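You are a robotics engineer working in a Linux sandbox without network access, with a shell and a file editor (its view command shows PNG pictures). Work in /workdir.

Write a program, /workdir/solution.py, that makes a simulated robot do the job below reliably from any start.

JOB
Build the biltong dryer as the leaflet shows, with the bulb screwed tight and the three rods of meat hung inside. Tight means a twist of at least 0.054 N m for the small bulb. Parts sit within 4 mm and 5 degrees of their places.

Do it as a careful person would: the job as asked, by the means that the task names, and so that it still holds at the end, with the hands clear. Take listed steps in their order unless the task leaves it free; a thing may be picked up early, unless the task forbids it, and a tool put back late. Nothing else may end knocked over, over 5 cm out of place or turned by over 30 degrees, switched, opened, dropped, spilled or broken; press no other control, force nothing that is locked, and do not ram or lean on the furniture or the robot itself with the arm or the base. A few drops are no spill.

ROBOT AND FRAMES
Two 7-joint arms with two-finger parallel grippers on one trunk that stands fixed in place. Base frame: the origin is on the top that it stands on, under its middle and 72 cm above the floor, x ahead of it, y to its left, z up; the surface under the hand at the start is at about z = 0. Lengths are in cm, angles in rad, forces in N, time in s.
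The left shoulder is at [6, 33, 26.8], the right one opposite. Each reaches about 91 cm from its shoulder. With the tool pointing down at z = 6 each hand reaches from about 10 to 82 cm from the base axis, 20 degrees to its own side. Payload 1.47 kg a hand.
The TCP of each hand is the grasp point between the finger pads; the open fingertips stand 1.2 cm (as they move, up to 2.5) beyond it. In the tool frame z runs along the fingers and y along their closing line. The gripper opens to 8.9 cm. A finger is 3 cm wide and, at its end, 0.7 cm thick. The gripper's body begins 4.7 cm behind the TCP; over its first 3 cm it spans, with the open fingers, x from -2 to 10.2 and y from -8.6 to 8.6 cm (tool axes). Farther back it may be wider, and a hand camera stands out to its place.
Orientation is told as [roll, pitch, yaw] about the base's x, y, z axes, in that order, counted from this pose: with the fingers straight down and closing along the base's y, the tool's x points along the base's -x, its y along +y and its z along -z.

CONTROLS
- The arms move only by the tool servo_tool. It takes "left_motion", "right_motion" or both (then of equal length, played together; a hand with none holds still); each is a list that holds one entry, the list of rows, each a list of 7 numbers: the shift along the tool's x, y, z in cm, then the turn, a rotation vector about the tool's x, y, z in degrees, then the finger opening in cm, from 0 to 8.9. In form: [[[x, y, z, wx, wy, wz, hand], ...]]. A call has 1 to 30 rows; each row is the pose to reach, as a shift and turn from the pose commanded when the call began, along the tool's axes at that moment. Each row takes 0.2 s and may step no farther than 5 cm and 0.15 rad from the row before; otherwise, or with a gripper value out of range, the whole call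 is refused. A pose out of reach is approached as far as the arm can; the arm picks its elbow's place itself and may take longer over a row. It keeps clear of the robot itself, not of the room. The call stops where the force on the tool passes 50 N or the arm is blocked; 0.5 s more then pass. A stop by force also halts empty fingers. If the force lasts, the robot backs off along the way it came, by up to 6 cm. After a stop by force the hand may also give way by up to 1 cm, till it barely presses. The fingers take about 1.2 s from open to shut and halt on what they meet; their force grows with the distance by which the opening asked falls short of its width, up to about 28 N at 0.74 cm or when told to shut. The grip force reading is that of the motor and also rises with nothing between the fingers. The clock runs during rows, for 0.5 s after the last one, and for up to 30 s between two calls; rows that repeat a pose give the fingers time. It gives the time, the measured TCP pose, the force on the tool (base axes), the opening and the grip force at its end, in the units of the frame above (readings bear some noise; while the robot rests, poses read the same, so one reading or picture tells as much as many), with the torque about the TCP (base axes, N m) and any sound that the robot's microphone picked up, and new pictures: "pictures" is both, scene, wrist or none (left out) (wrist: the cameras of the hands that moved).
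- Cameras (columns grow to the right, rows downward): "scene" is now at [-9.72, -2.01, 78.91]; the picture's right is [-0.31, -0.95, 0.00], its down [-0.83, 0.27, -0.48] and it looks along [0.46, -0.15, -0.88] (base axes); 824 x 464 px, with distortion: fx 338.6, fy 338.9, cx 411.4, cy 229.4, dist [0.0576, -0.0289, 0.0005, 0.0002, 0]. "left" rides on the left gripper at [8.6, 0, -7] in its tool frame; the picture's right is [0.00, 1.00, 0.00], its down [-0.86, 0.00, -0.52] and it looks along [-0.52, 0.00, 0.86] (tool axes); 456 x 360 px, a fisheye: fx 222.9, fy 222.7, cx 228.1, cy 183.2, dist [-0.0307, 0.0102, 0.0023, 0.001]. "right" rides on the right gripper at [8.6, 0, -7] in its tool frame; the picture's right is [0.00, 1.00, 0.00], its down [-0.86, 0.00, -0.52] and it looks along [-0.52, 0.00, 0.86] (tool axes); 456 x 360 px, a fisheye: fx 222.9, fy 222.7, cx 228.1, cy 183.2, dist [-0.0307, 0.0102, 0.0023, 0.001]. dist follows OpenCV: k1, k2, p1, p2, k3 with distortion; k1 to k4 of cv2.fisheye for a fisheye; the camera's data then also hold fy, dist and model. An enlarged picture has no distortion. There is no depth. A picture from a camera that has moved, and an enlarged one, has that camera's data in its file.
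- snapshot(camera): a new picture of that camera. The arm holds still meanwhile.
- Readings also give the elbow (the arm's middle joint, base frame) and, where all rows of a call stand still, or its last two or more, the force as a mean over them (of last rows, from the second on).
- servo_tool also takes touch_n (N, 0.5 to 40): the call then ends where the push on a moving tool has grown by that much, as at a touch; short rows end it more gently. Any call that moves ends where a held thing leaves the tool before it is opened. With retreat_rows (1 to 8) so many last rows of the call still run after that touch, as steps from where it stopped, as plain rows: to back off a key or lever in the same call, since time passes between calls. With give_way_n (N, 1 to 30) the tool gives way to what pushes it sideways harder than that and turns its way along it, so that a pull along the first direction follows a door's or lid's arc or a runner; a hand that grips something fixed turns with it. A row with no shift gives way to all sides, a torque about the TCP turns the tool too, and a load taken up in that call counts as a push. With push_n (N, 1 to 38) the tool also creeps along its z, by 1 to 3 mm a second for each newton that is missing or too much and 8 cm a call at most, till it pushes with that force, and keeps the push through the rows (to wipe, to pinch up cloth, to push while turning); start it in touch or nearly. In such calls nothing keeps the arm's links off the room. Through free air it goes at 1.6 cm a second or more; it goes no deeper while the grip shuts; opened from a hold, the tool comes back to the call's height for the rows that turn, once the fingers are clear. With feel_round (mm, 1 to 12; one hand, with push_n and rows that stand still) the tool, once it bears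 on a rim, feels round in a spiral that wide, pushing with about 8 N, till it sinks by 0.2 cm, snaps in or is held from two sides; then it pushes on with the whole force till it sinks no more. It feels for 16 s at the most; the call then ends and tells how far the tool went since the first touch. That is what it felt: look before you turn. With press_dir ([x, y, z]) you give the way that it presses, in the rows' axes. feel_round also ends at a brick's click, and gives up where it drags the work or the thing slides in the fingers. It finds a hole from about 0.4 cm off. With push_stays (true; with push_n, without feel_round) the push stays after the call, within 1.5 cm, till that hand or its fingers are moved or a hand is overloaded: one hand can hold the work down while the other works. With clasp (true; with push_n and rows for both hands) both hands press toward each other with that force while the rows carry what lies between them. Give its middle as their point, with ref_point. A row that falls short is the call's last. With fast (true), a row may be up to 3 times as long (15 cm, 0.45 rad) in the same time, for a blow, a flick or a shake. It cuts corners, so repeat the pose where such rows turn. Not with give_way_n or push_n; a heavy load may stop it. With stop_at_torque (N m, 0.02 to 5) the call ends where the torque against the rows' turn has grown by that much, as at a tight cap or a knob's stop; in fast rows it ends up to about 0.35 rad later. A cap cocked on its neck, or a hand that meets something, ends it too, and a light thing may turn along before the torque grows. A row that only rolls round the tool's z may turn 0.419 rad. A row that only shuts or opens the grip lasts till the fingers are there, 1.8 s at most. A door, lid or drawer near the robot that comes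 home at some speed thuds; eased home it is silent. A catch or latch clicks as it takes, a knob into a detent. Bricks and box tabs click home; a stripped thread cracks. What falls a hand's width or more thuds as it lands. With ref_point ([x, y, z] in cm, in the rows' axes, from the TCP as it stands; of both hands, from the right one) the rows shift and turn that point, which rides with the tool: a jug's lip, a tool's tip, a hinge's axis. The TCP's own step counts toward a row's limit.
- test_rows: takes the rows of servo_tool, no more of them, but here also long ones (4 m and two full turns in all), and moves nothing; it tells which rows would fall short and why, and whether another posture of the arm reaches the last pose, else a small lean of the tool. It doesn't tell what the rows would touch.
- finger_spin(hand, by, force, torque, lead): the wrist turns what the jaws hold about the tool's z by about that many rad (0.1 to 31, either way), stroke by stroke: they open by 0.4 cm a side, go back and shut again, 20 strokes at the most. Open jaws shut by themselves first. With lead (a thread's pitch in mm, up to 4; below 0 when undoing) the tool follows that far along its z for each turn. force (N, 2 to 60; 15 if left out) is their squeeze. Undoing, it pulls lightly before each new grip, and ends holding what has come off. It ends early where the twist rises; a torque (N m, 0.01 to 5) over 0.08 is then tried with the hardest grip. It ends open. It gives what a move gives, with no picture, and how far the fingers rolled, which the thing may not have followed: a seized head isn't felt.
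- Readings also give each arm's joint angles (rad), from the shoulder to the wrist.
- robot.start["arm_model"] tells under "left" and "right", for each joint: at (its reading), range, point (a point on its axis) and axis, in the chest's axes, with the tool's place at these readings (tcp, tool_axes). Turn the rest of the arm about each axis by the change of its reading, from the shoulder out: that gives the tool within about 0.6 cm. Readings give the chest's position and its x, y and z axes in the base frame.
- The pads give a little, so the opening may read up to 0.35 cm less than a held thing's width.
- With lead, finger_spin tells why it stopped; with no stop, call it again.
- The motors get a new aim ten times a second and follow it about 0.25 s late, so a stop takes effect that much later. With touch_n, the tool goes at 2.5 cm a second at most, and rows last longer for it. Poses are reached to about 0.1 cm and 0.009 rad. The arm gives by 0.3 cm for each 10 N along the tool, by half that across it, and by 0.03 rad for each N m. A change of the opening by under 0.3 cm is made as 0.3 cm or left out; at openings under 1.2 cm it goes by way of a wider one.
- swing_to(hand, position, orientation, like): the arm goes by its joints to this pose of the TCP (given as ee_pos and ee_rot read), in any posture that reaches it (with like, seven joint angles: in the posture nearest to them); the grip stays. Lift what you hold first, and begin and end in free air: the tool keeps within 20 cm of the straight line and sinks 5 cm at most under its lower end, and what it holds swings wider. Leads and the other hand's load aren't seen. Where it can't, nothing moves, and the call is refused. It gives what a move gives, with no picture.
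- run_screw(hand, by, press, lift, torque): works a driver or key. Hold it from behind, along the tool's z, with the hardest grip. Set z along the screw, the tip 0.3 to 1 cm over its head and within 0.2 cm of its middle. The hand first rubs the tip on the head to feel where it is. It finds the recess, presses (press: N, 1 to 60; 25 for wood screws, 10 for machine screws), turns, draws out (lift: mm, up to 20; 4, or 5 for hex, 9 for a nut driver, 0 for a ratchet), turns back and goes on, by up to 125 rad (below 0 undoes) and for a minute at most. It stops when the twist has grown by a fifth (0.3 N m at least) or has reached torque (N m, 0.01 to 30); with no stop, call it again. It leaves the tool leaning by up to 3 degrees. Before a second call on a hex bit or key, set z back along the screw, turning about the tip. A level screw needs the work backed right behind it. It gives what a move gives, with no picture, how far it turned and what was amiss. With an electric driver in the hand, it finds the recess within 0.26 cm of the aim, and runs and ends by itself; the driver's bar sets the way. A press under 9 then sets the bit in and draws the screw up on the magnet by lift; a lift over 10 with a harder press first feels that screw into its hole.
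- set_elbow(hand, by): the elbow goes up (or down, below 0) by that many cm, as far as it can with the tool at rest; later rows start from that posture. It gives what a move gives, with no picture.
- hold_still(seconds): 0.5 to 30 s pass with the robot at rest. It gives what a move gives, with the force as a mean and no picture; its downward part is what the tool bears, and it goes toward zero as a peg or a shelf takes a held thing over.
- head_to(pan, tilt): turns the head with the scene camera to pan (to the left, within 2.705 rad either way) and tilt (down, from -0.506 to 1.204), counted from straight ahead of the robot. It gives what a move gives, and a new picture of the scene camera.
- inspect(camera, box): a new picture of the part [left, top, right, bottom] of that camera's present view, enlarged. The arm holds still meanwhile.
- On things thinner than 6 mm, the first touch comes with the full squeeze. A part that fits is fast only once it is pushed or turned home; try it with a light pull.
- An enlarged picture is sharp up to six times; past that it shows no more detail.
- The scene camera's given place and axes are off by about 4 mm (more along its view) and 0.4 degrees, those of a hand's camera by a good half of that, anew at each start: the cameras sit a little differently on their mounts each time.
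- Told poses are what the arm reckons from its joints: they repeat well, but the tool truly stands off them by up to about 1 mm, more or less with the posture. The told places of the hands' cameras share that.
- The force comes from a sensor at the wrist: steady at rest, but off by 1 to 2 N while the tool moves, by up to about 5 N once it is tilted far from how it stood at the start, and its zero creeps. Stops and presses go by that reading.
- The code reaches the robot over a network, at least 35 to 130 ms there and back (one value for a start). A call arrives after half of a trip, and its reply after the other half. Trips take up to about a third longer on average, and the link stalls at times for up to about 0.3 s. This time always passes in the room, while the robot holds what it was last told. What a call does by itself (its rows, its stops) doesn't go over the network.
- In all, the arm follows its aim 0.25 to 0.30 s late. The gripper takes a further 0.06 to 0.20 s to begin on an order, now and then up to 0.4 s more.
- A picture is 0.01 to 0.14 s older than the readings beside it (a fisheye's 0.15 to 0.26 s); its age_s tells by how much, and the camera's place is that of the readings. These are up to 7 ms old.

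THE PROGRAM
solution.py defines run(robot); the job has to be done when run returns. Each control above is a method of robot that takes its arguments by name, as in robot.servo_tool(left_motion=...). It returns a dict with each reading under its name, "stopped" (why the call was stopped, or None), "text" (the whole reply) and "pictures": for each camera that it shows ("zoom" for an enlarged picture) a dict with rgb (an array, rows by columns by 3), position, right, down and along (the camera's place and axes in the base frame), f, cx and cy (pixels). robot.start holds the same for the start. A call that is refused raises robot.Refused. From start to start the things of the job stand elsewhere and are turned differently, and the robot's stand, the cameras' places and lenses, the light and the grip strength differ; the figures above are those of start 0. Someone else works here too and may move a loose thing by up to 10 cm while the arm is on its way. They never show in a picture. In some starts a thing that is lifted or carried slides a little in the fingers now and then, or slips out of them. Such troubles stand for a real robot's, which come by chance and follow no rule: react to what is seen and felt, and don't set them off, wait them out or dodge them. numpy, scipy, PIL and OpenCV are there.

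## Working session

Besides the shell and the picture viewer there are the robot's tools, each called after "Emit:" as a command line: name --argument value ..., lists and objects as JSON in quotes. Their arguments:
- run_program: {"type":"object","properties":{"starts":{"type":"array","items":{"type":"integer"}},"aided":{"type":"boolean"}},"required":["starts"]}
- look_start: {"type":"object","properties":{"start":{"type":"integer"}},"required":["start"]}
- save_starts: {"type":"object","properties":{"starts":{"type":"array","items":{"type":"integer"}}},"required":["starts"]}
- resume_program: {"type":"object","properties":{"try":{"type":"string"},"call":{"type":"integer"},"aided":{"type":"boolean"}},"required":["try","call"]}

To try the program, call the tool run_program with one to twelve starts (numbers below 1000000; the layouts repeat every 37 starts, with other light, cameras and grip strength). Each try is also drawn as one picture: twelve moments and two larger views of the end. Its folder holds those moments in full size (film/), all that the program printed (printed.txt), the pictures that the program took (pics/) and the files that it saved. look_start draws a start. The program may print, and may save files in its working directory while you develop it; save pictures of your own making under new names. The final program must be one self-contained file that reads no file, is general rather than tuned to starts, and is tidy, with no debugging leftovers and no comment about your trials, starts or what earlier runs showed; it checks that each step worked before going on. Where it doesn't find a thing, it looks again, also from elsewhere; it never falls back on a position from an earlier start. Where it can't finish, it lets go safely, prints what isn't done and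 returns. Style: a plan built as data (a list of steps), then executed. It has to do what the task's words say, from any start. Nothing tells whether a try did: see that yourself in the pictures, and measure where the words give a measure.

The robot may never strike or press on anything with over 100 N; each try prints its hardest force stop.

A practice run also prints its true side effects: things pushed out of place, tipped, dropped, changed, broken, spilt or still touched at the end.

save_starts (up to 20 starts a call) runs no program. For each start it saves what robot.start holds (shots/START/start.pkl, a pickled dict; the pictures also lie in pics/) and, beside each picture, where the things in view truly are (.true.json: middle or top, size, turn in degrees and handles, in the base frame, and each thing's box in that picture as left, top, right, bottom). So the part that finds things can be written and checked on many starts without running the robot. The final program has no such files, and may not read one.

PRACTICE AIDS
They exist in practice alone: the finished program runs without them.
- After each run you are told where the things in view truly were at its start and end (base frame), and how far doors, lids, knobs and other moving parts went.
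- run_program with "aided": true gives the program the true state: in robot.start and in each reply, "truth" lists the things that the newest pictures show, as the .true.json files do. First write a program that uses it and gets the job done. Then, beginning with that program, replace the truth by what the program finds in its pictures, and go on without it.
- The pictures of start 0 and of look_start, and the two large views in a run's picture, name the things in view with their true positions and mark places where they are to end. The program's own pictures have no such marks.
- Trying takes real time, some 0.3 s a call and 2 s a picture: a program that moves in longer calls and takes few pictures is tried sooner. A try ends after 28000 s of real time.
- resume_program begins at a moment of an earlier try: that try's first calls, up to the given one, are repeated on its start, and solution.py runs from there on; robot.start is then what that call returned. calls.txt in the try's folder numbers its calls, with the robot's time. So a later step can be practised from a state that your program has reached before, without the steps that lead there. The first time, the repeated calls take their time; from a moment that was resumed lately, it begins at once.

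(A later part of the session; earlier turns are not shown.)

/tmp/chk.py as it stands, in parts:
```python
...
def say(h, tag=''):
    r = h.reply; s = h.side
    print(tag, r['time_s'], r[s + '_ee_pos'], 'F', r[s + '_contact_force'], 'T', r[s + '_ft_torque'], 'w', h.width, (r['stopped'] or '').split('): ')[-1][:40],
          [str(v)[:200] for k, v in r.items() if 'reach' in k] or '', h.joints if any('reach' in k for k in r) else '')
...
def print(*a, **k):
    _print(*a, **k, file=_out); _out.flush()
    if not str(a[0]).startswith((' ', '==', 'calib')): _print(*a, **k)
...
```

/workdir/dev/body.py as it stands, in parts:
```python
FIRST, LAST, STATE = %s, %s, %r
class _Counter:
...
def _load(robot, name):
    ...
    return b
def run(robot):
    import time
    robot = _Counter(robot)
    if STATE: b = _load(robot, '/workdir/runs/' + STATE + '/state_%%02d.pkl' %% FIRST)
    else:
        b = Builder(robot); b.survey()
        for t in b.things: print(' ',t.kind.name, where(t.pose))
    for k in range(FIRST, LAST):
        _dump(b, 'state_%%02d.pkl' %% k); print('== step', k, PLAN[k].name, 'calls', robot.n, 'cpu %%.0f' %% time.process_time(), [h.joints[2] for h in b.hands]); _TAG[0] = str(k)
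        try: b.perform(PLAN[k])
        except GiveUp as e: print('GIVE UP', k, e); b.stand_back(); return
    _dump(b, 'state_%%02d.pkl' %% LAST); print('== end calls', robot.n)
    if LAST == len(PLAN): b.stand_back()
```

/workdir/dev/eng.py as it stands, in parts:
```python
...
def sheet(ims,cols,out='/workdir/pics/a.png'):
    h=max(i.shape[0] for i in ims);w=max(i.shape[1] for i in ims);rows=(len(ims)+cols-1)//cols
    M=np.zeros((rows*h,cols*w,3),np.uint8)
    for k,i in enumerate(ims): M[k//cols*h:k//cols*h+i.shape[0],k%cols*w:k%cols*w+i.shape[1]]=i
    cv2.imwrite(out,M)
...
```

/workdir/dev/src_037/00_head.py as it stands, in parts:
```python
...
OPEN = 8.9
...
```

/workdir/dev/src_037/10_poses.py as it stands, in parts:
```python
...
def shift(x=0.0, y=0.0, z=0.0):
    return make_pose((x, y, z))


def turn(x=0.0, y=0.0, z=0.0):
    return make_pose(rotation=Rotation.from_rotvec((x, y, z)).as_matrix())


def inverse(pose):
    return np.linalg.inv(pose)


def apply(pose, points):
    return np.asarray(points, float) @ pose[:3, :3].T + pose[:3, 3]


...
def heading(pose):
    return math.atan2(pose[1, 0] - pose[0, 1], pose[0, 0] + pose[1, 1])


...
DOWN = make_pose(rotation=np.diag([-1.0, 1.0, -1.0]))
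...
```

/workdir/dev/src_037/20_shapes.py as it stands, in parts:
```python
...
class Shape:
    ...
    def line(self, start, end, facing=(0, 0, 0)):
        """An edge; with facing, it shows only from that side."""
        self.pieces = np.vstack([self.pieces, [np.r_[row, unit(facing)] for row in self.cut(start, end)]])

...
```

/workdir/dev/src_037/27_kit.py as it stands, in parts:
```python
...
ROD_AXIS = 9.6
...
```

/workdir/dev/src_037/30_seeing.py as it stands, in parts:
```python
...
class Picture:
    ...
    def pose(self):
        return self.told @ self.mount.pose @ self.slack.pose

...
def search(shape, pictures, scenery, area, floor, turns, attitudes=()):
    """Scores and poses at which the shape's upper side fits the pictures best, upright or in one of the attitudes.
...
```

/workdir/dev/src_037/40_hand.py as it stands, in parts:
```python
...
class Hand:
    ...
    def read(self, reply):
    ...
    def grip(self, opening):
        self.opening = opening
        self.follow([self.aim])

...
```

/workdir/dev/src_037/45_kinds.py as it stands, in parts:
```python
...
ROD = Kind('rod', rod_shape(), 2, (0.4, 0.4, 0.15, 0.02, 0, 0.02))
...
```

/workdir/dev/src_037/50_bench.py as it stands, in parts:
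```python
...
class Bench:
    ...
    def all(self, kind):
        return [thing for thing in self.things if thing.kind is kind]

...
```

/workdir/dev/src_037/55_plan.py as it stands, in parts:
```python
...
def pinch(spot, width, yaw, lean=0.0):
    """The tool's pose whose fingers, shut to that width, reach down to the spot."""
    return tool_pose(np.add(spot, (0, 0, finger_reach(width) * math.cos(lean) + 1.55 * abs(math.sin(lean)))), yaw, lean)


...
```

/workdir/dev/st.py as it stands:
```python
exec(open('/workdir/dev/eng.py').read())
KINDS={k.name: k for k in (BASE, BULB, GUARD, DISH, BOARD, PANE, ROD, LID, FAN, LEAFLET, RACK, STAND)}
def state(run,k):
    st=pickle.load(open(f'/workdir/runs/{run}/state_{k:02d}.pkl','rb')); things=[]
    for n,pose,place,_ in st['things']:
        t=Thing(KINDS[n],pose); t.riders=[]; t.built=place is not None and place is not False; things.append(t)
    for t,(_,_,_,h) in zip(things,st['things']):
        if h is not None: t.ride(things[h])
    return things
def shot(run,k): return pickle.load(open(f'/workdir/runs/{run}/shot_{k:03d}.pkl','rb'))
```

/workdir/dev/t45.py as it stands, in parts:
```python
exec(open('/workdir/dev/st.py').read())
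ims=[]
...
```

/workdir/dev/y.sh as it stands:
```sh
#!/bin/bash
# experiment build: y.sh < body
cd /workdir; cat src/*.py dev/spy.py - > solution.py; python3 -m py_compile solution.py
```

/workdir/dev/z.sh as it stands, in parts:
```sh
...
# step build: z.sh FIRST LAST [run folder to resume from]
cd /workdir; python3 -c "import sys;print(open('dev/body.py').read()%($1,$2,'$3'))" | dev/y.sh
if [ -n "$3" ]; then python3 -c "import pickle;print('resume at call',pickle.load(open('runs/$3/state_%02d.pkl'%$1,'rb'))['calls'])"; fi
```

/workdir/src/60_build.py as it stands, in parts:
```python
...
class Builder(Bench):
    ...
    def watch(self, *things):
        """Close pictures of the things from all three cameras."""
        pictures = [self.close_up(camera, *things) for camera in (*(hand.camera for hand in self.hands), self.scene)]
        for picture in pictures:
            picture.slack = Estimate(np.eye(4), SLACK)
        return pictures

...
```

```bash
cd /workdir; cut -c1-200 runs/043_start96/log.txt | tail -52 | awk 'NR<=14 || NR>40'; cat runs/040_start96/printed.txt | tail -5
```

```text
  0 [([28.0, -13.5, 10.2], 0), ([31.2, -13.5, 10.2], 1), ([34.3, -13.4, 10.2], 0)]
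  1 [([28.0, -13.5, 10.2], 0), ([31.0, -13.5, 10.2], 2), ([34.3, -13.4, 10.2], 0)]
  2 [([28.0, -13.5, 10.2], 0), ([30.8, -13.5, 10.2], 4), ([34.3, -13.4, 10.2], 0)]
  3 [([28.0, -13.5, 10.2], 0), ([30.8, -13.5, 10.2], 4), ([34.3, -13.4, 10.2], 0)]
  4 [([28.0, -13.5, 10.2], 0), ([30.9, -13.5, 10.2], 2), ([34.3, -13.4, 10.2], 0)]
  5 [([28.0, -13.5, 10.2], 0), ([31.1, -13.5, 10.2], 1), ([34.3, -13.4, 10.2], 0)]
  6 [([28.0, -13.5, 10.2], 0), ([31.3, -13.5, 10.2], 3), ([34.3, -13.4, 10.2], 0)]
  7 [([28.0, -13.5, 10.2], 0), ([31.4, -13.5, 10.2], 4), ([34.3, -13.4, 10.2], 0)]
  8 [([28.0, -13.5, 10.2], 0), ([31.3, -13.5, 10.2], 3), ([34.3, -13.4, 10.2], 0)]
  9 [([28.0, -13.5, 10.2], 0), ([31.2, -13.5, 10.2], 1), ([34.3, -13.4, 10.2], 0)]
  10 [([28.0, -13.5, 10.2], 0), ([30.9, -13.5, 10.2], 2), ([34.3, -13.4, 10.2], 0)]
  11 [([28.0, -13.5, 10.2], 0), ([30.8, -13.5, 10.2], 4), ([34.3, -13.4, 10.2], 0)]
751.1
  12 [([28.0, -13.5, 10.2], 0), ([31.2, -13.5, 10.2], 2), ([34.3, -13.4, 10.2], 0)]
  37 [([28.0, -13.5, 10.2], 0), ([31.1, -13.5, 10.2], 0), ([34.3, -13.4, 10.2], 0)]
  38 [([28.0, -13.5, 10.2], 0), ([30.9, -13.5, 10.2], 2), ([34.3, -13.4, 10.2], 0)]
  39 [([28.0, -13.5, 10.2], 0), ([30.8, -13.5, 10.2], 4), ([34.3, -13.4, 10.2], 0)]
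  40 [([28.0, -13.5, 10.2], 0), ([30.8, -13.5, 10.2], 4), ([34.3, -13.4, 10.2], 0)]
  41 [([28.0, -13.5, 10.2], 0), ([31.0, -13.5, 10.2], 1), ([34.3, -13.4, 10.2], 0)]
  42 [([28.0, -13.5, 10.2], 0), ([31.2, -13.5, 10.2], 2), ([34.3, -13.4, 10.2], 0)]
  43 [([28.0, -13.5, 10.2], 0), ([31.4, -13.5, 10.2], 4), ([34.3, -13.4, 10.2], 0)]
  44 [([28.0, -13.5, 10.2], 0), ([31.4, -13.5, 10.2], 4), ([34.3, -13.4, 10.2], 0)]
  45 [([28.0, -13.5, 10.2], 0), ([30.8, -13.5, 10.2], 3), ([34.3, -13.4, 10.2], 0)]
  46 [([28.0, -13.5, 10.2], 0), ([30.8, -13.5, 10.2], 4), ([34.3, -13.4, 10.2], 0)]
  47 [([28.0, -13.5, 10.2], 0), ([30.9, -13.5, 10.2], 2), ([34.3, -13.4, 10.2], 0)]
814.9
SLIP pane (43.93 22.99 17.01 y-0.2 t1.0) 511.7
slide the near pane down its grooves: the pane slipped from the fingers
```

```bash
cd /workdir; cat > dev/body_damp.py <<'EOF'
exec_body = None
def swing(robot, tag, n=7):
    rows = []
    for k in range(n):
        r = robot.inspect(camera='scene', box=[300, 100, 600, 320])
        T = r['truth']['things'] if isinstance(r['truth'], dict) else r['truth']
        rods = [t for t in sorted(T, key=lambda t: t['centre'][0]) if 'rod of' in t['name']]
        rows.append([(t['centre'][0], t['tilt']) for t in rods])
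    print('  swing', tag, [[r[i] for r in rows] for i in range(len(rows[0]))])
def run(robot):
    robot = _Counter(robot)
    b = _load(robot, '/workdir/runs/' + STATE + '/state_11.pkl')
    hand = b.hands[1]
    rod = sorted(b.all(ROD), key=lambda t: t.pose[0, 3])[WHICH]
    swing(robot, 'before')
    _TAG[0] = 'before'
    for k in range(5): b.watch(rod)
    hand.grip(0.0)
    top = apply(rod.pose, (0, 0, ROD_AXIS + 0.4))
    on = pinch(top, 0.0, heading(hand.aim @ inverse(DOWN)))
    hand.line(shift(z=3) @ on); say(hand, '  over')
    hand.line(shift(z=0.5) @ on); say(hand, '  over')
    hand.line(shift(z=-0.5) @ on, 0.05, touch_n=2.0); say(hand, '  touch %.2f' % (hand.pose[2, 3] - on[2, 3]))
    swing(robot, 'touched')
    hand.read(robot.hold_still(seconds=1)); say(hand, '  rest')
    def creep(dz, n):
        rows = [[0, 0, dz * (k + 1) / n, 0, 0, 0, 0.0] for k in range(n)]
        hand.read(robot.servo_tool(right_motion=[rows])); say(hand, '  creep %.3f' % dz)
    creep(0.05, 5); creep(0.05, 5)
    swing(robot, 'pressed', 4)
    for k in range(8):
        creep(-0.04, 15)
        swing(robot, 'rising', 4)
    hand.aim = hand.pose
    hand.line(shift(z=6) @ hand.aim)
    hand.grip(OPEN)
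    swing(robot, 'after', 10)
    _TAG[0] = 'after'
    for k in range(5): b.watch(rod)
EOF
python3 - <<'EOF'
b=open('dev/body.py').read()
head=b[:b.index('def run(robot)')]%(11,11,'040_start93')
open('/tmp/body.py','w').write(head+'WHICH=0\n'+open('dev/body_damp.py').read())
EOF
dev/y.sh < /tmp/body.py
```

```text
(no output)
```

Emit:
resume_program --try "040_start93" --call 406 --aided true

```text
start 93: the program ran to its end; ended at 827 s after 107 calls; force stops 0; side effects: none; picture: runs/044_start93/film.png
truly, at the start (base frame, cm): dryer base middle [31.0, -13.5, 2.2], turned -90.0 degrees; bulb guard middle [33.3, 13.1, 4.0], turned -91.0 degrees; drip dish middle [30.3, 39.8, 1.8], turned -134.0 degrees; end board middle [48.3, 23.9, 8.1], turned 179.0 degrees; window pane middle [39.7, 24.0, 7.4], turned -91.0 degrees; drip dish middle [10.6, 20.2, 1.3], turned 8.0 degrees; end board middle [52.9, 23.8, 8.1], turned 179.0 degrees; window pane middle [43.9, 24.0, 7.4], turned -91.0 degrees; rod of biltong middle [43.5, -50.0, 8.6], turned -90.0 degrees; rod of biltong middle [47.7, -50.0, 8.6], turned -90.0 degrees; rod of biltong middle [51.9, -50.0, 8.6], turned -90.0 degrees; dryer lid middle [28.3, -57.3, 2.3], turned -112.0 degrees; round fan middle [6.7, 10.5, 1.5], turned -169.0 degrees; small bulb middle [34.3, 20.1, 3.3], turned -91.0 degrees; panel rack middle [38.7, 24.0, 1.6], turned -91.0 degrees; biltong dryer leaflet middle [54.1, -13.3, 13.3], turned -91.0 degrees
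truly, at the end (base frame, cm): dryer base middle [31.0, -13.5, 2.2], turned -90.0 degrees; bulb guard middle [31.1, -13.4, 5.7], turned -121.0 degrees; drip dish middle [31.2, -6.7, 2.3], turned -90.0 degrees; end board middle [31.2, -24.9, 8.4], turned 90.0 degrees; window pane middle [36.7, -13.5, 9.1], turned -90.0 degrees; drip dish middle [31.1, -20.3, 2.3], turned 90.0 degrees; end board middle [31.2, -2.0, 8.4], turned -90.0 degrees; window pane middle [25.7, -13.4, 9.1], turned -90.0 degrees; rod of biltong middle [34.4, -13.4, 10.2], turned -90.0 degrees; rod of biltong middle [28.0, -13.4, 10.2], turned 90.0 degrees; rod of biltong middle [31.2, -13.4, 10.2], turned -90.0 degrees; dryer lid middle [28.2, -57.3, 2.3], turned -112.0 degrees; round fan middle [6.7, 10.5, 1.5], turned -169.0 degrees; biltong dryer leaflet middle [54.1, -13.3, 13.3], turned -91.0 degrees; panel rack middle [38.5, 24.1, 1.6], turned -91.0 degrees; rod stand middle [38.4, -50.0, 7.1], turned -90.0 degrees
```

```bash
cd /workdir; cut -c1-260 runs/044_start93/log.txt
```

```text
  swing before [[(28.4, 5), (28.1, 1), (27.7, 4), (27.7, 4), (28.1, 1), (28.4, 5), (28.2, 3)], [(31.2, 0), (31.2, 0), (31.2, 0), (31.2, 0), (31.2, 0), (31.2, 0), (31.2, 0)], [(34.4, 0), (34.4, 0), (34.4, 0), (34.4, 0), (34.4, 0), (34.4, 0), (34.4, 0)]]
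  over 779.1 [28.02, -13.48, 20.69] F [-0.3, 0.3, 0.0] T [-0.04, -0.04, 0.0] w 0.0   
  over 779.9 [27.98, -13.46, 18.21] F [-0.4, 0.2, 0.0] T [-0.04, -0.05, 0.0] w 0.0   
  touch -0.11 783.6 [28.0, -13.5, 17.58] F [0.0, 0.3, 0.1] T [-0.05, 0.01, 0.0] w 0.0 the force on the tool changed by as much  
  swing touched [[(28.0, 0), (28.0, 0), (28.0, 0), (28.0, 0), (28.0, 0), (28.0, 0), (28.0, 0)], [(31.2, 0), (31.2, 0), (31.2, 0), (31.2, 0), (31.2, 0), (31.2, 0), (31.2, 0)], [(34.4, 0), (34.4, 0), (34.4, 0), (34.4, 0), (34.4, 0), (34.4, 0), (34.4, 0)]]
  rest 786.0 [28.0, -13.49, 17.57] F [-0.1, 0.2, 0.2] T [-0.04, 0.0, 0.0] w 0.0   
  creep 0.050 787.6 [28.0, -13.49, 17.57] F [0.0, 0.2, 0.2] T [-0.04, 0.0, 0.0] w 0.0   
  creep 0.050 789.2 [28.01, -13.49, 17.56] F [0.0, 0.2, 1.9] T [-0.03, 0.03, 0.0] w 0.0   
  swing pressed [[(28.0, 0), (28.0, 0), (28.0, 0), (28.0, 0)], [(31.2, 0), (31.2, 0), (31.2, 0), (31.2, 0)], [(34.4, 0), (34.4, 0), (34.4, 0), (34.4, 0)]]
  creep -0.040 793.2 [28.01, -13.48, 17.56] F [-0.1, 0.1, 2.4] T [0.0, 0.03, 0.0] w 0.0   
  swing rising [[(28.0, 0), (28.0, 0), (28.0, 0), (28.0, 0)], [(31.2, 0), (31.2, 0), (31.2, 0), (31.2, 0)], [(34.4, 0), (34.4, 0), (34.4, 0), (34.4, 0)]]
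  creep -0.040 797.2 [28.01, -13.49, 17.57] F [0.1, 0.0, 0.3] T [-0.04, 0.03, 0.0] w 0.0   
  swing rising [[(28.0, 0), (28.0, 0), (28.0, 0), (28.0, 0)], [(31.2, 0), (31.2, 0), (31.2, 0), (31.2, 0)], [(34.4, 0), (34.4, 0), (34.4, 0), (34.4, 0)]]
  creep -0.040 801.1 [28.01, -13.48, 17.57] F [0.0, 0.2, 0.3] T [-0.04, 0.03, 0.0] w 0.0   
  swing rising [[(28.0, 0), (28.0, 0), (28.0, 0), (28.0, 0)], [(31.2, 0), (31.2, 0), (31.2, 0), (31.2, 0)], [(34.4, 0), (34.4, 0), (34.4, 0), (34.4, 0)]]
  creep -0.040 805.1 [28.03, -13.44, 17.68] F [0.2, 0.0, -0.2] T [-0.01, 0.04, 0.0] w 0.0   
  swing rising [[(28.0, 0), (28.0, 0), (28.0, 1), (28.0, 0)], [(31.2, 0), (31.2, 0), (31.2, 0), (31.2, 0)], [(34.4, 0), (34.4, 0), (34.4, 0), (34.4, 0)]]
  creep -0.040 809.1 [28.03, -13.44, 17.68] F [0.1, 0.1, -0.3] T [-0.01, 0.02, 0.0] w 0.0   
  swing rising [[(28.0, 0), (28.0, 0), (28.0, 0), (28.0, 0)], [(31.2, 0), (31.2, 0), (31.2, 0), (31.2, 0)], [(34.4, 0), (34.4, 0), (34.4, 0), (34.4, 0)]]
  creep -0.040 813.0 [28.03, -13.44, 17.68] F [0.2, 0.0, -0.3] T [0.01, 0.03, 0.0] w 0.0   
  swing rising [[(28.0, 0), (28.0, 0), (28.0, 0), (28.0, 0)], [(31.2, 0), (31.2, 0), (31.2, 0), (31.2, 0)], [(34.4, 0), (34.4, 0), (34.4, 0), (34.4, 0)]]
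  creep -0.040 817.0 [28.01, -13.47, 17.79] F [0.1, -0.1, -0.4] T [0.01, 0.02, -0.01] w 0.0   
  swing rising [[(28.0, 0), (28.0, 0), (28.0, 0), (28.0, 0)], [(31.2, 0), (31.2, 0), (31.2, 0), (31.2, 0)], [(34.4, 0), (34.4, 0), (34.4, 0), (34.4, 0)]]
  creep -0.040 820.9 [28.01, -13.47, 17.79] F [0.1, -0.1, -0.3] T [0.01, 0.02, 0.0] w 0.0   
  swing rising [[(28.0, 0), (28.0, 0), (28.0, 0), (28.0, 0)], [(31.2, 0), (31.2, 0), (31.2, 0), (31.2, 0)], [(34.4, 0), (34.4, 0), (34.4, 0), (34.4, 0)]]
  swing after [[(28.0, 0), (28.0, 0), (28.0, 0), (28.0, 0), (28.0, 0), (28.0, 0), (28.0, 0), (28.0, 0), (28.0, 0), (28.0, 0)], [(31.2, 0), (31.2, 0), (31.2, 0), (31.2, 0), (31.2, 0), (31.2, 0), (31.2, 0), (31.2, 0), (31.2, 0), (31.2, 0)], [(34.4, 0), (34.4, 0)
```

```bash
cd /workdir; cat > dev/body_damp2.py <<'EOF'
def swing(robot, tag, n=5):
    rows = []
    for k in range(n):
        r = robot.inspect(camera='scene', box=[300, 100, 600, 320])
        T = r['truth']['things'] if isinstance(r['truth'], dict) else r['truth']
        rods = [t for t in sorted(T, key=lambda t: t['centre'][0]) if 'rod of' in t['name']]
        rows.append([(t['centre'][0], t['tilt']) for t in rods])
    print('  swing', tag, [r[WHICH] for r in rows], 'others', [max(r[i][1] for r in rows) for i in range(3) if i != WHICH])
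def run(robot):
    robot = _Counter(robot)
    b = _load(robot, '/workdir/runs/' + STATE + '/state_11.pkl')
    hand = b.hands[1]
    rod = sorted(b.all(ROD), key=lambda t: t.pose[0, 3])[WHICH]
    yaw = heading(hand.aim @ inverse(DOWN))
    axis = shift(*apply(rod.pose, (0, 0, ROD_AXIS)))
    on = pinch(axis[:3, 3] + (0, 0, 0.4), 0.0, yaw)
    take = pinch(axis[:3, 3] - (0, 0, 1.25), 0.8, yaw)
    for trial, (step, force, wait) in enumerate([(0.05, 2.0, 0), (0.25, 4.0, 0), (0.25, 4.0, 3), (0.1, 2.0, 2)] * 3):
        hand.grip(1.6)
        hand.line(shift(z=4) @ take); hand.line(take, 1.0, touch_n=4.0); hand.grip(0.0)
        hand.line(axis @ turn(y=0.07 * (-1) ** (trial + trial // 4)) @ inverse(axis) @ take)
        hand.grip(1.4); hand.line(hand.aim @ shift(z=-4), 1.0)
        swing(robot, 'excited', 4)
        hand.grip(0.0)
        hand.line(shift(z=0.5) @ on)
        hand.line(shift(z=-0.5) @ on, step, touch_n=force); say(hand, '   touch %s %.2f' % ((step, force, wait), hand.pose[2, 3] - on[2, 3]))
        if wait: hand.read(robot.hold_still(seconds=wait)); say(hand, '   rest')
        hand.line(shift(z=0.4) @ hand.aim, 0.1)
        hand.line(shift(z=3) @ on)
        swing(robot, 'AFTER', 4)
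EOF
python3 - <<'EOF'
b=open('dev/body.py').read()
head=b[:b.index('def run(robot)')]%(11,11,'040_start96')
open('/tmp/body.py','w').write(head+'WHICH=1\n'+open('dev/body_damp2.py').read())
EOF
dev/y.sh < /tmp/body.py
```

```text
(no output)
```

Emit:
resume_program --try "040_start96" --call 400 --aided true

```text
start 96: the program ran to its end; ended at 935 s after 246 calls; force stops 0; side effects: none; picture: runs/045_start96/film.png
truly, at the start (base frame, cm): dryer base middle [31.0, -13.5, 2.2], turned -90.0 degrees; bulb guard middle [6.1, 19.8, 3.3], turned -5.0 degrees; drip dish middle [30.3, 33.6, 2.0], turned -114.0 degrees; end board middle [48.1, 23.0, 8.1], turned 180.0 degrees; window pane middle [39.5, 23.0, 7.4], turned -90.0 degrees; drip dish middle [18.4, 34.3, 1.7], turned 36.0 degrees; end board middle [52.7, 23.0, 8.1], turned 180.0 degrees; window pane middle [43.7, 23.0, 7.4], turned -90.0 degrees; rod of biltong middle [43.1, -50.8, 8.6], turned -92.0 degrees; rod of biltong middle [47.3, -50.9, 8.6], turned -92.0 degrees; rod of biltong middle [51.5, -51.1, 8.6], turned -92.0 degrees; dryer lid middle [23.3, -57.2, 2.1], turned 144.0 degrees; round fan middle [26.8, 21.3, 2.2], turned -76.0 degrees; small bulb middle [34.1, 19.0, 3.3], turned -90.0 degrees; biltong dryer leaflet middle [53.5, -13.5, 13.3], turned -90.0 degrees; panel rack middle [38.5, 23.0, 1.6], turned -90.0 degrees
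truly, at the end (base frame, cm): dryer base middle [31.0, -13.4, 2.2], turned -90.0 degrees; bulb guard middle [31.1, -13.4, 5.7], turned 25.0 degrees; drip dish middle [31.1, -20.3, 2.3], turned 90.0 degrees; end board middle [31.1, -24.9, 8.4], turned 90.0 degrees; window pane middle [36.7, -13.4, 9.1], turned -90.0 degrees; drip dish middle [31.3, -6.6, 2.3], turned 90.0 degrees; end board middle [31.2, -2.0, 8.4], turned -90.0 degrees; window pane middle [25.6, -13.4, 9.1], turned 90.0 degrees; rod of biltong middle [34.3, -13.4, 10.2], turned -90.0 degrees; rod of biltong middle [28.0, -13.5, 10.2], turned 90.0 degrees; rod of biltong middle [31.2, -13.6, 10.2], turned -90.0 degrees; dryer lid middle [23.3, -57.2, 2.1], turned 144.0 degrees; round fan middle [26.7, 21.4, 2.2], turned -76.0 degrees; biltong dryer leaflet middle [53.5, -13.5, 13.3], turned -90.0 degrees; panel rack middle [38.4, 23.0, 1.6], turned -90.0 degrees; rod stand middle [38.0, -50.6, 7.1], turned -92.0 degrees
```

```bash
cd /workdir; cut -c1-200 runs/045_start96/log.txt
```

```text
  swing excited [(31.2, 1), (31.4, 4), (31.5, 5), (31.4, 3)] others [0, 0]
   touch (0.05, 2.0, 0) 0.05 744.0 [31.09, -13.52, 17.65] F [0.1, 1.4, -0.3] T [-0.2, -0.01, 0.02] w 0.0 the force on the tool changed by as much  
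  swing AFTER [(31.1, 1), (31.1, 0), (31.2, 1), (31.2, 1)] others [0, 0]
  swing excited [(30.9, 3), (31.0, 2), (31.1, 1), (31.2, 1)] others [0, 0]
   touch (0.25, 4.0, 0) 0.06 759.1 [31.19, -13.49, 17.66] F [0.1, 0.8, 0.2] T [-0.17, -0.01, 0.02] w 0.0 the force on the tool changed by as much  
  swing AFTER [(31.2, 0), (31.2, 0), (31.2, 0), (31.2, 0)] others [0, 0]
  swing excited [(31.3, 2), (31.4, 3), (31.3, 2), (31.1, 0)] others [0, 0]
   touch (0.25, 4.0, 3) 0.05 773.6 [31.17, -13.52, 17.65] F [0.1, 1.3, -0.5] T [-0.19, -0.01, 0.02] w 0.0 the force on the tool changed by as much  
   rest 777.2 [31.14, -13.52, 17.65] F [0.0, 1.2, -0.7] T [-0.19, -0.01, 0.01] w 0.0   
  swing AFTER [(31.2, 0), (31.2, 0), (31.2, 0), (31.2, 0)] others [0, 0]
  swing excited [(31.3, 2), (31.4, 3), (31.3, 2), (31.2, 0)] others [0, 0]
   touch (0.1, 2.0, 2) 0.04 792.7 [31.11, -13.55, 17.64] F [0.0, 1.1, -0.2] T [-0.16, -0.02, 0.01] w 0.0 the force on the tool changed by as much  
   rest 795.2 [31.11, -13.55, 17.64] F [0.0, 1.1, -0.3] T [-0.16, -0.02, 0.01] w 0.0   
  swing AFTER [(31.2, 1), (31.2, 1), (31.2, 1), (31.2, 1)] others [0, 0]
  swing excited [(31.0, 2), (30.9, 3), (30.9, 4), (31.0, 2)] others [0, 0]
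   touch (0.05, 2.0, 0) 0.05 811.8 [31.16, -13.51, 17.65] F [-0.4, 1.0, 0.2] T [-0.17, -0.03, 0.02] w 0.0 the force on the tool changed by as much  
  swing AFTER [(31.1, 1), (31.1, 0), (31.2, 1), (31.3, 1)] others [0, 0]
  swing excited [(31.3, 3), (31.2, 0), (30.9, 3), (31.1, 1)] others [0, 0]
   touch (0.25, 4.0, 0) 0.04 827.4 [31.15, -13.49, 17.64] F [0.2, 1.2, -0.3] T [-0.16, 0.01, 0.02] w 0.0 the force on the tool changed by as much  
  swing AFTER [(31.1, 0), (31.1, 0), (31.1, 0), (31.1, 0)] others [0, 0]
  swing excited [(31.0, 1), (31.3, 2), (31.5, 4), (31.5, 5)] others [0, 0]
   touch (0.25, 4.0, 3) 0.06 842.4 [31.18, -13.53, 17.66] F [-0.2, 0.9, 0.3] T [-0.15, -0.02, 0.01] w 0.0 the force on the tool changed by as much  
   rest 845.9 [31.17, -13.54, 17.65] F [-0.1, 1.2, 0.0] T [-0.17, -0.01, 0.01] w 0.0   
  swing AFTER [(31.2, 0), (31.2, 0), (31.2, 0), (31.2, 0)] others [0, 0]
  swing excited [(31.3, 2), (31.4, 3), (31.4, 3), (31.2, 1)] others [0, 0]
   touch (0.1, 2.0, 2) 0.07 861.6 [31.15, -13.47, 17.67] F [-0.1, 1.4, -0.4] T [-0.18, -0.01, 0.02] w 0.0 the force on the tool changed by as much  
   rest 864.1 [31.13, -13.47, 17.67] F [-0.1, 1.3, -0.6] T [-0.2, -0.02, 0.01] w 0.0   
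  swing AFTER [(31.2, 0), (31.2, 0), (31.2, 0), (31.2, 0)] others [0, 0]
  swing excited [(31.3, 2), (31.4, 3), (31.4, 3), (31.2, 1)] others [0, 0]
   touch (0.05, 2.0, 0) 0.08 880.4 [31.1, -13.53, 17.68] F [-0.1, 1.3, -0.3] T [-0.19, 0.0, 0.02] w 0.0 the force on the tool changed by as much  
  swing AFTER [(31.2, 0), (31.1, 0), (31.1, 1), (31.1, 1)] others [0, 0]
  swing excited [(31.0, 3), (31.0, 2), (31.2, 0), (31.3, 2)] others [0, 0]
   touch (0.25, 4.0, 0) 0.05 895.4 [31.16, -13.49, 17.65] F [-0.1, 1.3, -0.5] T [-0.18, -0.03, 0.02] w 0.0 the force on the tool changed by as much  
  swing AFTER [(31.2, 0), (31.2, 0), (31.2, 0), (31.2, 0)] others [0, 0]
  swing excited [(31.3, 2), (31.2, 1), (31.2, 0), (31.3, 2)] others [0, 0]
   touch (0.25, 4.0, 3) 0.05 910.7 [31.13, -13.54, 17.65] F [0.0, 1.6, -0.1] T [-0.24, -0.01, 0.02] w 0.0 the force on the tool changed by as much  
   rest 914.2 [31.12, -13.54, 17.65] F [-0.2, 1.6, -0.3] T [-0.24, -0.04, 0.02] w 0.0   
  swing AFTER [(31.2, 0), (31.2, 0), (31.2, 0), (31.2, 0)] others [0, 0]
  swing excited [(31.2, 1), (31.4, 3), (31.4, 3), (31.3, 2)] others [0, 0]
   touch (0.1, 2.0, 2) 0.06 930.1 [31.14, -13.46, 17.66] F [-0.3, 1.5, -0.2] T [-0.23, -0.05, 0.02] w 0.0 the force on the tool changed by as much  
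   rest 932.7 [31.14, -13.46, 17.66] F [-0.4, 1.5, -0.4] T [-0.22, -0.05, 0.02] w 0.0   
  swing AFTER [(31.2, 0), (31.2, 0), (31.2, 0), (31.2, 0)] others [0, 0]
```

```bash
cd /workdir; python3 - <<'EOF'
exec(open('/workdir/dev/st.py').read())
run='044_start93'
ims=[]
for first in (1,16):
  for c in range(3):
    S=[shot(run,first+c+3*k) for k in range(5)]
    A=np.array([cv2.GaussianBlur(s['data']['rgb'].astype(np.float32),(0,0),1.5) for s in S])
    print(first,S[0]['camera'],A.shape,[round(float(a.mean()),1) for a in A], [s['data'].get('age_s') for s in S], S[0]['data']['f'])
    D=np.ptp(A,axis=0).max(axis=2)
    print('   ',[(t,int((D>t).sum())) for t in (10,15,20,30,45)])
    im=S[0]['data']['rgb'][...,::-1].copy(); d=np.clip(D*4,0,255).astype(np.uint8)[...,None].repeat(3,2)
    for x in (im,d): ims.append(cv2.resize(x,None,fx=400/x.shape[1],fy=400/x.shape[1]))
sheet(ims,4)
EOF
```

```text
1 left (5, 456, 456, 3) [126.9, 126.8, 134.6, 112.5, 123.9] [0.218, 0.2, 0.227, 0.222, 0.197] 1183.1
    [(10, 191590), (15, 178180), (20, 130703), (30, 101192), (45, 3821)]
1 right (5, 456, 456, 3) [133.0, 137.0, 128.7, 124.6, 133.1] [0.181, 0.186, 0.171, 0.175, 0.173] 310.3
    [(10, 172638), (15, 124035), (20, 18878), (30, 3070), (45, 2134)]
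1 scene (5, 460, 824, 3) [115.1, 115.4, 115.2, 115.3, 115.4] [0.052, 0.046, 0.041, 0.035, 0.034] 2309.5
    [(10, 27924), (15, 21120), (20, 15902), (30, 8120), (45, 3005)]
16 left (5, 456, 456, 3) [129.5, 130.1, 127.7, 128.7, 118.3] [0.207, 0.211, 0.219, 0.224, 0.205] 1183.1
    [(10, 145731), (15, 100439), (20, 26270), (30, 0), (45, 0)]
16 right (5, 456, 456, 3) [132.0, 142.9, 135.4, 117.2, 130.4] [0.18, 0.188, 0.182, 0.177, 0.168] 300.6
    [(10, 194061), (15, 184747), (20, 170625), (30, 119605), (45, 739)]
16 scene (5, 460, 824, 3) [112.6, 112.6, 112.6, 112.6, 112.6] [0.04, 0.048, 0.042, 0.047, 0.028] 2309.5
    [(10, 0), (15, 0), (20, 0), (30, 0), (45, 0)]
```

View /workdir/pics/a.png

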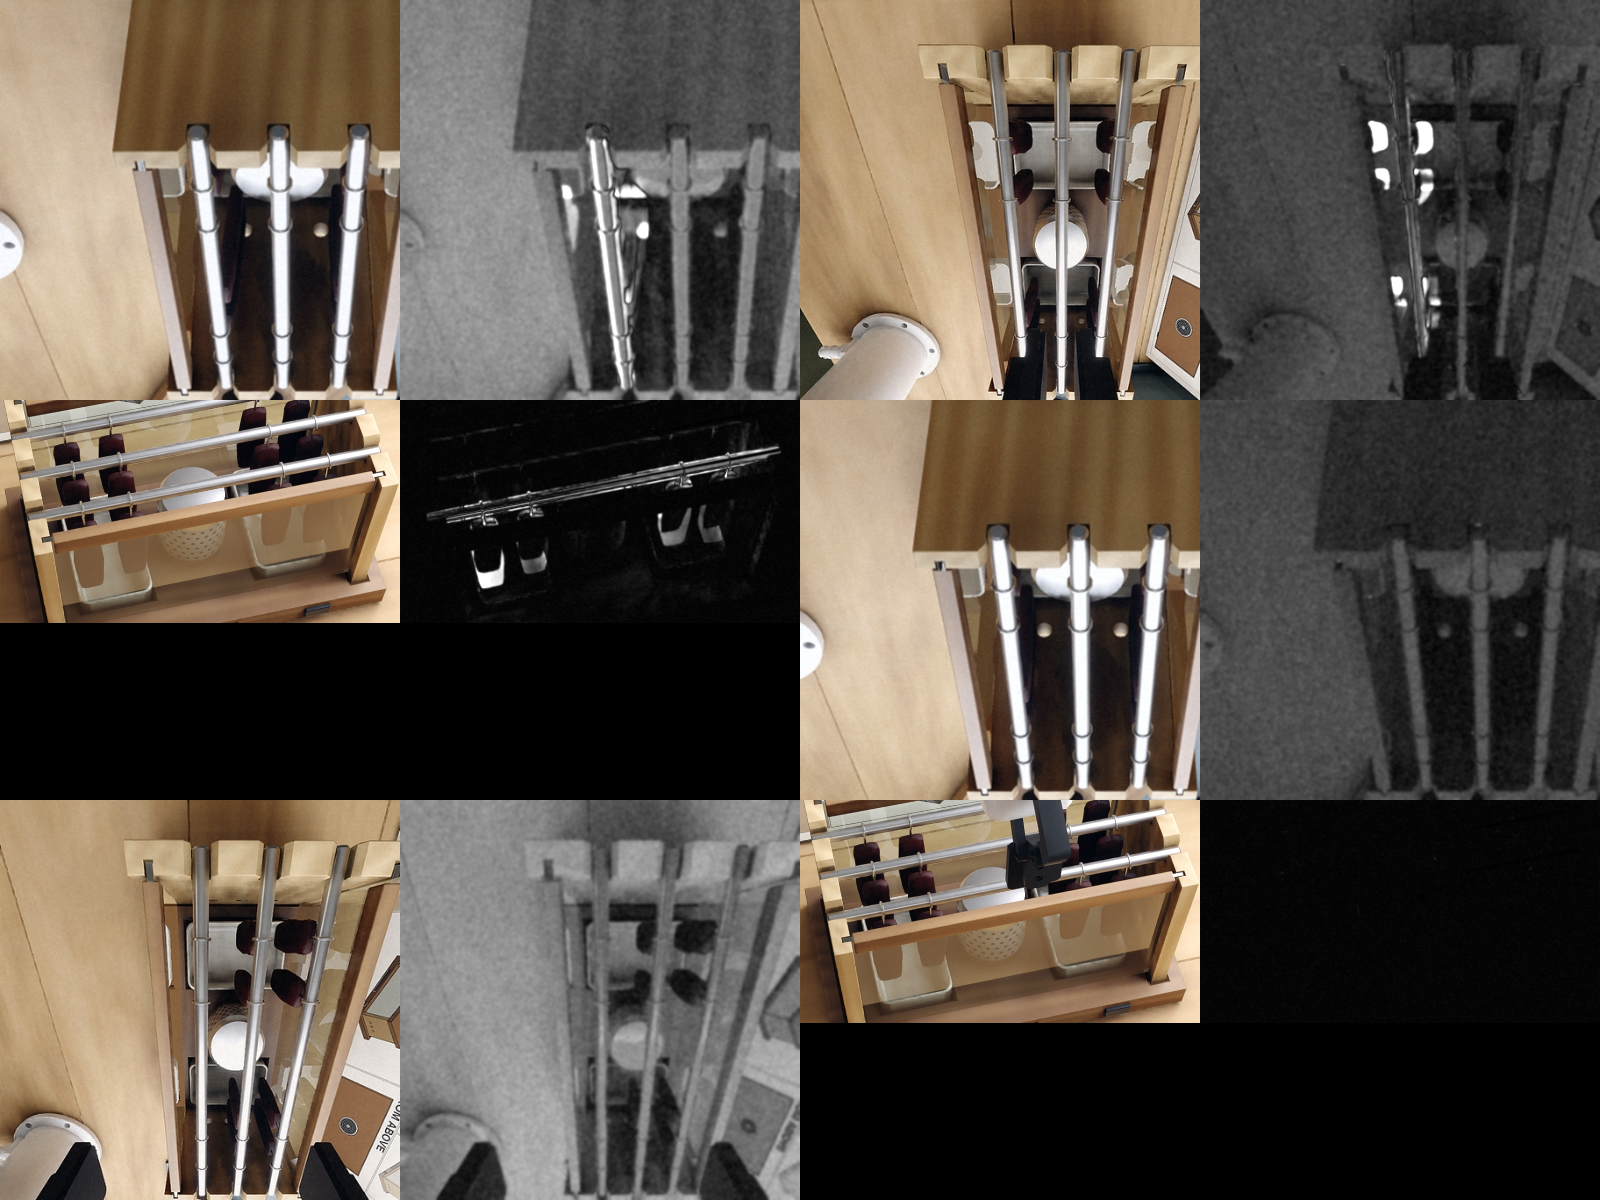

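```bash
cd /workdir; cp -r src dev/src_040
cat dev/ed.py; sed -n '/== step 0/,/== step 1 /p' runs/040_start77/log.txt | cut -c1-210 | head -50; echo; sed -n '/== step 0/,/== step 1 /p' runs/040_start86/log.txt | cut -c1-210 | head -50
```

```text
def sub(f,a,b):
    s=open('/workdir/src/'+f).read(); assert s.count(a)==1,(f,a,s.count(a)); open('/workdir/src/'+f,'w').write(s.replace(a,b))
def span(f,a,b,new):
    s=open('/workdir/src/'+f).read(); assert s.count(a)==1,(f,a,s.count(a)); i=s.index(a); j=s.index(b,i) if b else len(s); open('/workdir/src/'+f,'w').write(s[:i]+new+s[j:])
== step 0 screw in the bulb calls 46 cpu 49 [-0.33, -0.41]
  take left (34.12 19.03 5.76 y29.9 t9.9) put (31.24 -13.51 8.04 y-0.1 t9.7)
   elbow left [ 1.19 42.11 54.71] -0.347 None
   examine rack 0.67 (38.53 23.04 0.06 y-0.1 t0.1) -> (38.56 23.03 0.10 y-0.1 t0.1) 17
   examine bulb 0.73 (34.15 19.03 0.89 y-0.1 t0.1) -> (34.19 19.10 0.89 y-0.1 t0.1) 16
   examine bulb 0.68 (34.19 19.10 0.89 y-0.1 t0.1) -> (34.20 19.10 0.87 y-0.1 t0.2) 19
   near 0.55
   gripped 120.0 [34.24, 19.12, 5.77] F [0.5, 0.1, 0.1] T [-0.01, 0.1, 0.0] w 2.57   
   examine bulb 0.66 (34.20 19.10 0.87 y-0.1 t0.2) -> (34.15 19.02 0.93 y-0.1 t0.2) 20
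   base 0.90 (31.30 -13.52 0.09 y-0.1 t0.0)
    load 0 0 0.50 [ 0.036 -0.005 -0.3    0.001 -0.024 -0.   ]
    load 2 0 0.46 [-0.426 -0.003  1.31   0.001 -0.059 -0.   ]
    load 0.6 0.3 0.55 [-0.517  0.002 -0.029  0.001  0.281 -0.   ]
    load 0.6 -0.3 0.59 [ 0.608 -0.005 -0.597  0.001 -0.193 -0.   ]
    load 0.6 0.6 0.55 [-0.732 -0.     0.081  0.001  0.39  -0.001]
    load 0.6 -0.6 0.47 [ 1.148 -0.005  0.628  0.    -0.647  0.   ]
   sight (31.31 -13.53 0.10 y-0.1 t0.0) held 0.53 [ 0.407  0.006 -0.367 -0.001 -0.197  0.   ] ['0.61', '0.00', '1.00'] 21
   stop 136.5 [31.72, -13.55, 8.8] F [0.2, -0.1, 0.0] T [0.01, -0.03, 0.0] w 2.51 the force on the tool changed by as much  
   lowered to 1.06 (0, 0)
   base 0.91 (31.28 -13.48 0.09 y-0.0 t0.0)
    load 0 0 0.61 [ 0.047 -0.021 -0.072  0.002  0.031 -0.   ]
    load 2 0 0.56 [-0.366 -0.004  0.893  0.    -0.092 -0.   ]
    load 0.6 0.3 0.57 [-0.243  0.005 -0.021 -0.     0.241  0.   ]
    load 0.6 -0.3 0.62 [ 0.211  0.005  0.4   -0.001 -0.25  -0.   ]
    load 0.6 0.6 0.50 [ 0.134 -0.017  0.419  0.002  0.558 -0.001]
    load 0.6 -0.6 0.48 [ 0.149  0.001  0.327 -0.    -0.59  -0.   ]
   sight (31.28 -13.48 0.09 y-0.0 t0.0) held 0.61 [-0.025 -0.018 -0.03   0.001  0.032 -0.   ] ['0.62', '0.83', '0.92'] 24
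   stop 148.3 [31.72, -13.48, 8.67] F [1.6, -0.5, 0.2] T [-0.01, -0.06, 0.0] w 2.51 the force on the tool changed by as much  
   lowered to 0.97 (0, 0)
   spin None 6.004 (31.30 -13.55 9.47 y134.4 t0.0) [1.122, 0.363, -0.052, 1.972, 0.026, 0.806, 0.26] 184.3
   spin None 6.004 (31.25 -13.47 9.28 y-29.4 t0.3) [0.408, 0.469, 0.724, 1.97, -0.415, 0.845, -2.297] 205.4
   elbow left [18.2  22.21 51.7 ] 0.562 None
   spin None 6.004 (31.25 -13.48 9.24 y-13.1 t0.3) [0.449, 0.459, 0.681, 1.967, -0.389, 0.845, -2.028] 235.9
   elbow left [17.9  22.02 51.68] 0.532 None
   spin the grip shut on nothing 0.541 (31.35 -13.69 10.47 y0.6 t0.5) [0.581, 0.405, 0.532, 1.95, -0.257, 0.859, -1.883] 253.6
   elbow left [14.2  20.29 52.41] 0.126 None
   spin the jaws are shut, and hold nothing 0.0 (31.25 -13.52 10.48 y0.5 t0.3) [0.955, 0.346, 0.126, 1.972, -0.059, 0.822, -2.018] 258.9
   spin the jaws are shut, and hold nothing 0.0 (31.25 -13.52 10.47 y0.5 t0.3) [0.955, 0.346, 0.126, 1.972, -0.059, 0.822, -2.018] 262.9
   spin the jaws are shut, and hold nothing 0.0 (31.33 -13.42 10.47 y0.5 t0.3) [0.953, 0.349, 0.127, 1.965, -0.058, 0.836, -2.023] 266.9
   spin the jaws are shut, and hold nothing 0.0 (31.31 -13.55 10.45 y0.5 t0.3) [0.953, 0.353, 0.129, 1.962, -0.058, 0.836, -2.021] 271.2
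   spin the jaws are shut, and hold nothing 0.0 (31.27 -13.47 10.52 y0.5 t0.2) [0.956, 0.346, 0.127, 1.969, -0.065, 0.829, -2.014] 275.3
   spin the jaws are shut, and hold nothing 0.0 (31.20 -13.45 10.51 y0.5 t0.4) [0.951, 0.34, 0.131, 1.979, -0.058, 0.817, -2.019] 279.3
   spin the jaws are shut, and hold nothing 0.0 (31.30 -13.48 10.46 y0.5 t0.3) [0.951, 0.351, 0.131, 1.962, -0.059, 0.838, -2.021] 283.3
   spin the jaws are shut, and hold nothing 0.0 (31.37 -13.49 10.51 y0.5 t0.3) [0.953, 0.347, 0.129, 1.965, -0.065, 0.833, -2.016] 287.3
GIVE UP 0 the bulb does not get tight

== step 0 screw in the bulb calls 43 cpu 46 [-0.178, -0.264]
  take left (29.59 24.59 5.78 y29.4 t9.8) put (26.24 -8.47 8.01 y-0.0 t9.7)
   elbow left [-6.99 46.9  49.69] -0.281 None
   examine rack 0.77 (34.03 28.56 0.07 y-0.6 t0.1) -> (34.05 28.50 0.01 y-0.9 t0.2) 17
   examine bulb 0.73 (29.59 24.57 0.80 y-0.9 t0.2) -> (29.65 24.64 0.82 y-0.9 t0.2) 16
   examine bulb 0.80 (29.65 24.64 0.82 y-0.9 t0.2) -> (29.68 24.65 0.74 y-0.8 t0.3) 19
   near 0.95
   gripped 117.6 [29.7, 24.65, 5.65] F [0.0, 0.4, 0.6] T [-0.07, 0.01, -0.03] w 2.55   
   examine bulb 0.65 (29.68 24.65 0.74 y-0.8 t0.3) -> (29.47 24.60 0.73 y-0.9 t0.2) 20
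   base 0.88 (26.23 -8.46 0.02 y-0.0 t0.1)
    load 0 0 0.67 [ 0.115 -0.002 -0.013  0.001  0.02  -0.   ]
   sight (26.23 -8.46 0.02 y-0.0 t0.1) held 0.67 [ 0.057 -0.004  0.049  0.001  0.031 -0.   ] ['0.86', '1.00', '1.00'] 21
   stop 129.4 [26.3, -8.45, 8.72] F [0.0, 0.0, 0.8] T [-0.05, -0.01, -0.02] w 2.53 the force on the tool changed by as much  
   lowered to 0.63 (0, 0)
   spin None 6.004 (26.15 -8.42 8.96 y132.1 t0.7) [0.988, 0.175, 0.129, 2.267, -0.026, 0.693, 0.298] 165.3
   spin None 6.004 (26.13 -8.49 8.70 y-32.1 t0.2) [0.483, 0.23, 0.642, 2.257, -0.215, 0.709, -2.426] 186.9
   elbow left [14.09 25.21 54.42] 0.642 None
   spin None 6.004 (26.01 -8.21 8.55 y-16.2 t0.7) [0.236, 0.298, 0.899, 2.248, -0.353, 0.747, -2.046] 217.5
   elbow left [14.2  25.2  54.31] 0.654 None
   spin the twist at the wrist rose to the torque asked for 0.541 (26.28 -8.13 8.45 y2.5 t0.2) [0.492, 0.229, 0.625, 2.264, -0.204, 0.705, -1.836] 234.0
   elbow left [14.02 25.2  54.38] 0.625 None
   spin the twist at the wrist rose to the torque asked for 0.017 (26.10 -8.17 8.36 y-11.7 t0.5) [0.463, 0.239, 0.661, 2.258, -0.229, 0.714, -2.063] 249.1
   base 0.34 (26.31 -8.05 0.01 y-0.7 t0.1)
   base 0.93 (26.27 -8.12 0.01 y-12.8 t0.0)
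   examine bulb 0.62 0.56 (26.27 -8.12 3.11 y-27.8 t0.0) -> (26.27 -8.14 3.07 y-27.8 t0.3) 26
   planned 0.66 [ 0.019 -0.028 -0.04  -0.001 -0.007 -0.   ]
   placed [ 0.019 -0.028 -0.04  -0.001 -0.007 -0.   ]
== step 1 set the guard over the bulb calls 86 cpu 57 [0.714, -0.264]
```

```bash
cd /workdir; python3 - <<'EOF'
import glob,re
for f in sorted(glob.glob('runs/0[2-4]*/log.txt')):
    L=open(f).read().split('\n')
    sp=[l for l in L if l.startswith('   spin')]
    if not sp: continue
    out=[]
    for l in sp:
        m=re.search(r'spin (.*?) (-?[\d.]+) \(([-\d.]+) ([-\d.]+) ([-\d.]+) y([-\d.]+)',l)
        if m: out.append(('T' if 'torque' in m[1] else '-' if m[1]=='None' else '?')+m[2][:4]+'@'+m[5]+(' y'+m[6] if 'torque' in m[1] else ''))
    i=L.index(sp[-1]); b0=[l for l in L[:i] if l.startswith('   base')][-1:]; b1=[l for l in L[i:i+3] if l.startswith('   base')][-1:]
    y=lambda b: float(re.search(r' y([-\d.]+)',b[0])[1]) if b else float('nan')
    print(f[5:16],' '.join(out[-3:]),'| turn %.1f'%(y(b1)-y(b0)))
EOF
```

```text
021_start10  | turn -0.6
021_start11  | turn -0.2
021_start12  | turn -0.6
021_start13  | turn 0.0
021_start14  | turn 0.1
021_start3/  | turn -0.0
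021_start4/  | turn -2.0
021_start5/  | turn -1.5
021_start6/  | turn 0.1
021_start7/  | turn 0.1
021_start8/  | turn -1.4
021_start9/  | turn -0.1
022_start15  | turn -3.2
022_start16  | turn -1.7
022_start17  | turn -0.2
022_start19  | turn -0.1
022_start20  | turn -2.7
022_start21  | turn -0.4
022_start22  | turn 0.0
022_start23  | turn -0.1
022_start24  | turn -3.3
022_start25  | turn 0.4
022_start35  | turn -0.4
022_start36  | turn 0.0
038_start60 -6.00@8.41 T0.52@8.40 y-169.1 T0.01@8.36 y-175.7 | turn -3.1
038_start68 -6.00@8.55 T0.54@8.55 y4.5 T0.01@8.55 y0.8 | turn 0.0
040_start10 -6.00@8.54 T0.54@8.47 y4.6 T0.01@8.40 y2.5 | turn -4.0
040_start10 -6.00@8.42 T0.54@8.41 y4.1 T0.01@8.41 y0.8 | turn 0.0
040_start74 -6.00@8.52 T0.52@8.52 y4.2 T0.01@8.49 y1.9 | turn 0.0
040_start75 -6.00@8.47 T0.54@8.41 y4.2 T0.01@8.42 y0.7 | turn -0.1
040_start76 -6.00@8.66 T0.54@8.60 y3.5 T0.03@8.56 y-0.2 | turn 0.2
040_start77 ?0.0@10.51 ?0.0@10.46 ?0.0@10.51 | turn nan
040_start85 -6.00@8.50 T0.52@8.50 y4.0 T0.01@8.50 y-1.4 | turn 0.0
040_start86 -6.00@8.55 T0.54@8.45 y2.5 T0.01@8.36 y-11.7 | turn -12.8
040_start88 -6.00@8.57 T0.64@8.48 y-167.0 T0.01@8.43 y-169.1 | turn 0.0
040_start93 -6.00@8.59 T0.54@8.53 y5.1 T0.03@8.51 y1.2 | turn -0.2
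040_start96 -6.00@8.66 T0.52@8.59 y4.7 T0.01@8.58 y0.1 | turn -0.2
040_start97 -6.00@8.47 T0.59@8.48 y124.5 T0.03@8.47 y122.3 | turn 0.0
```

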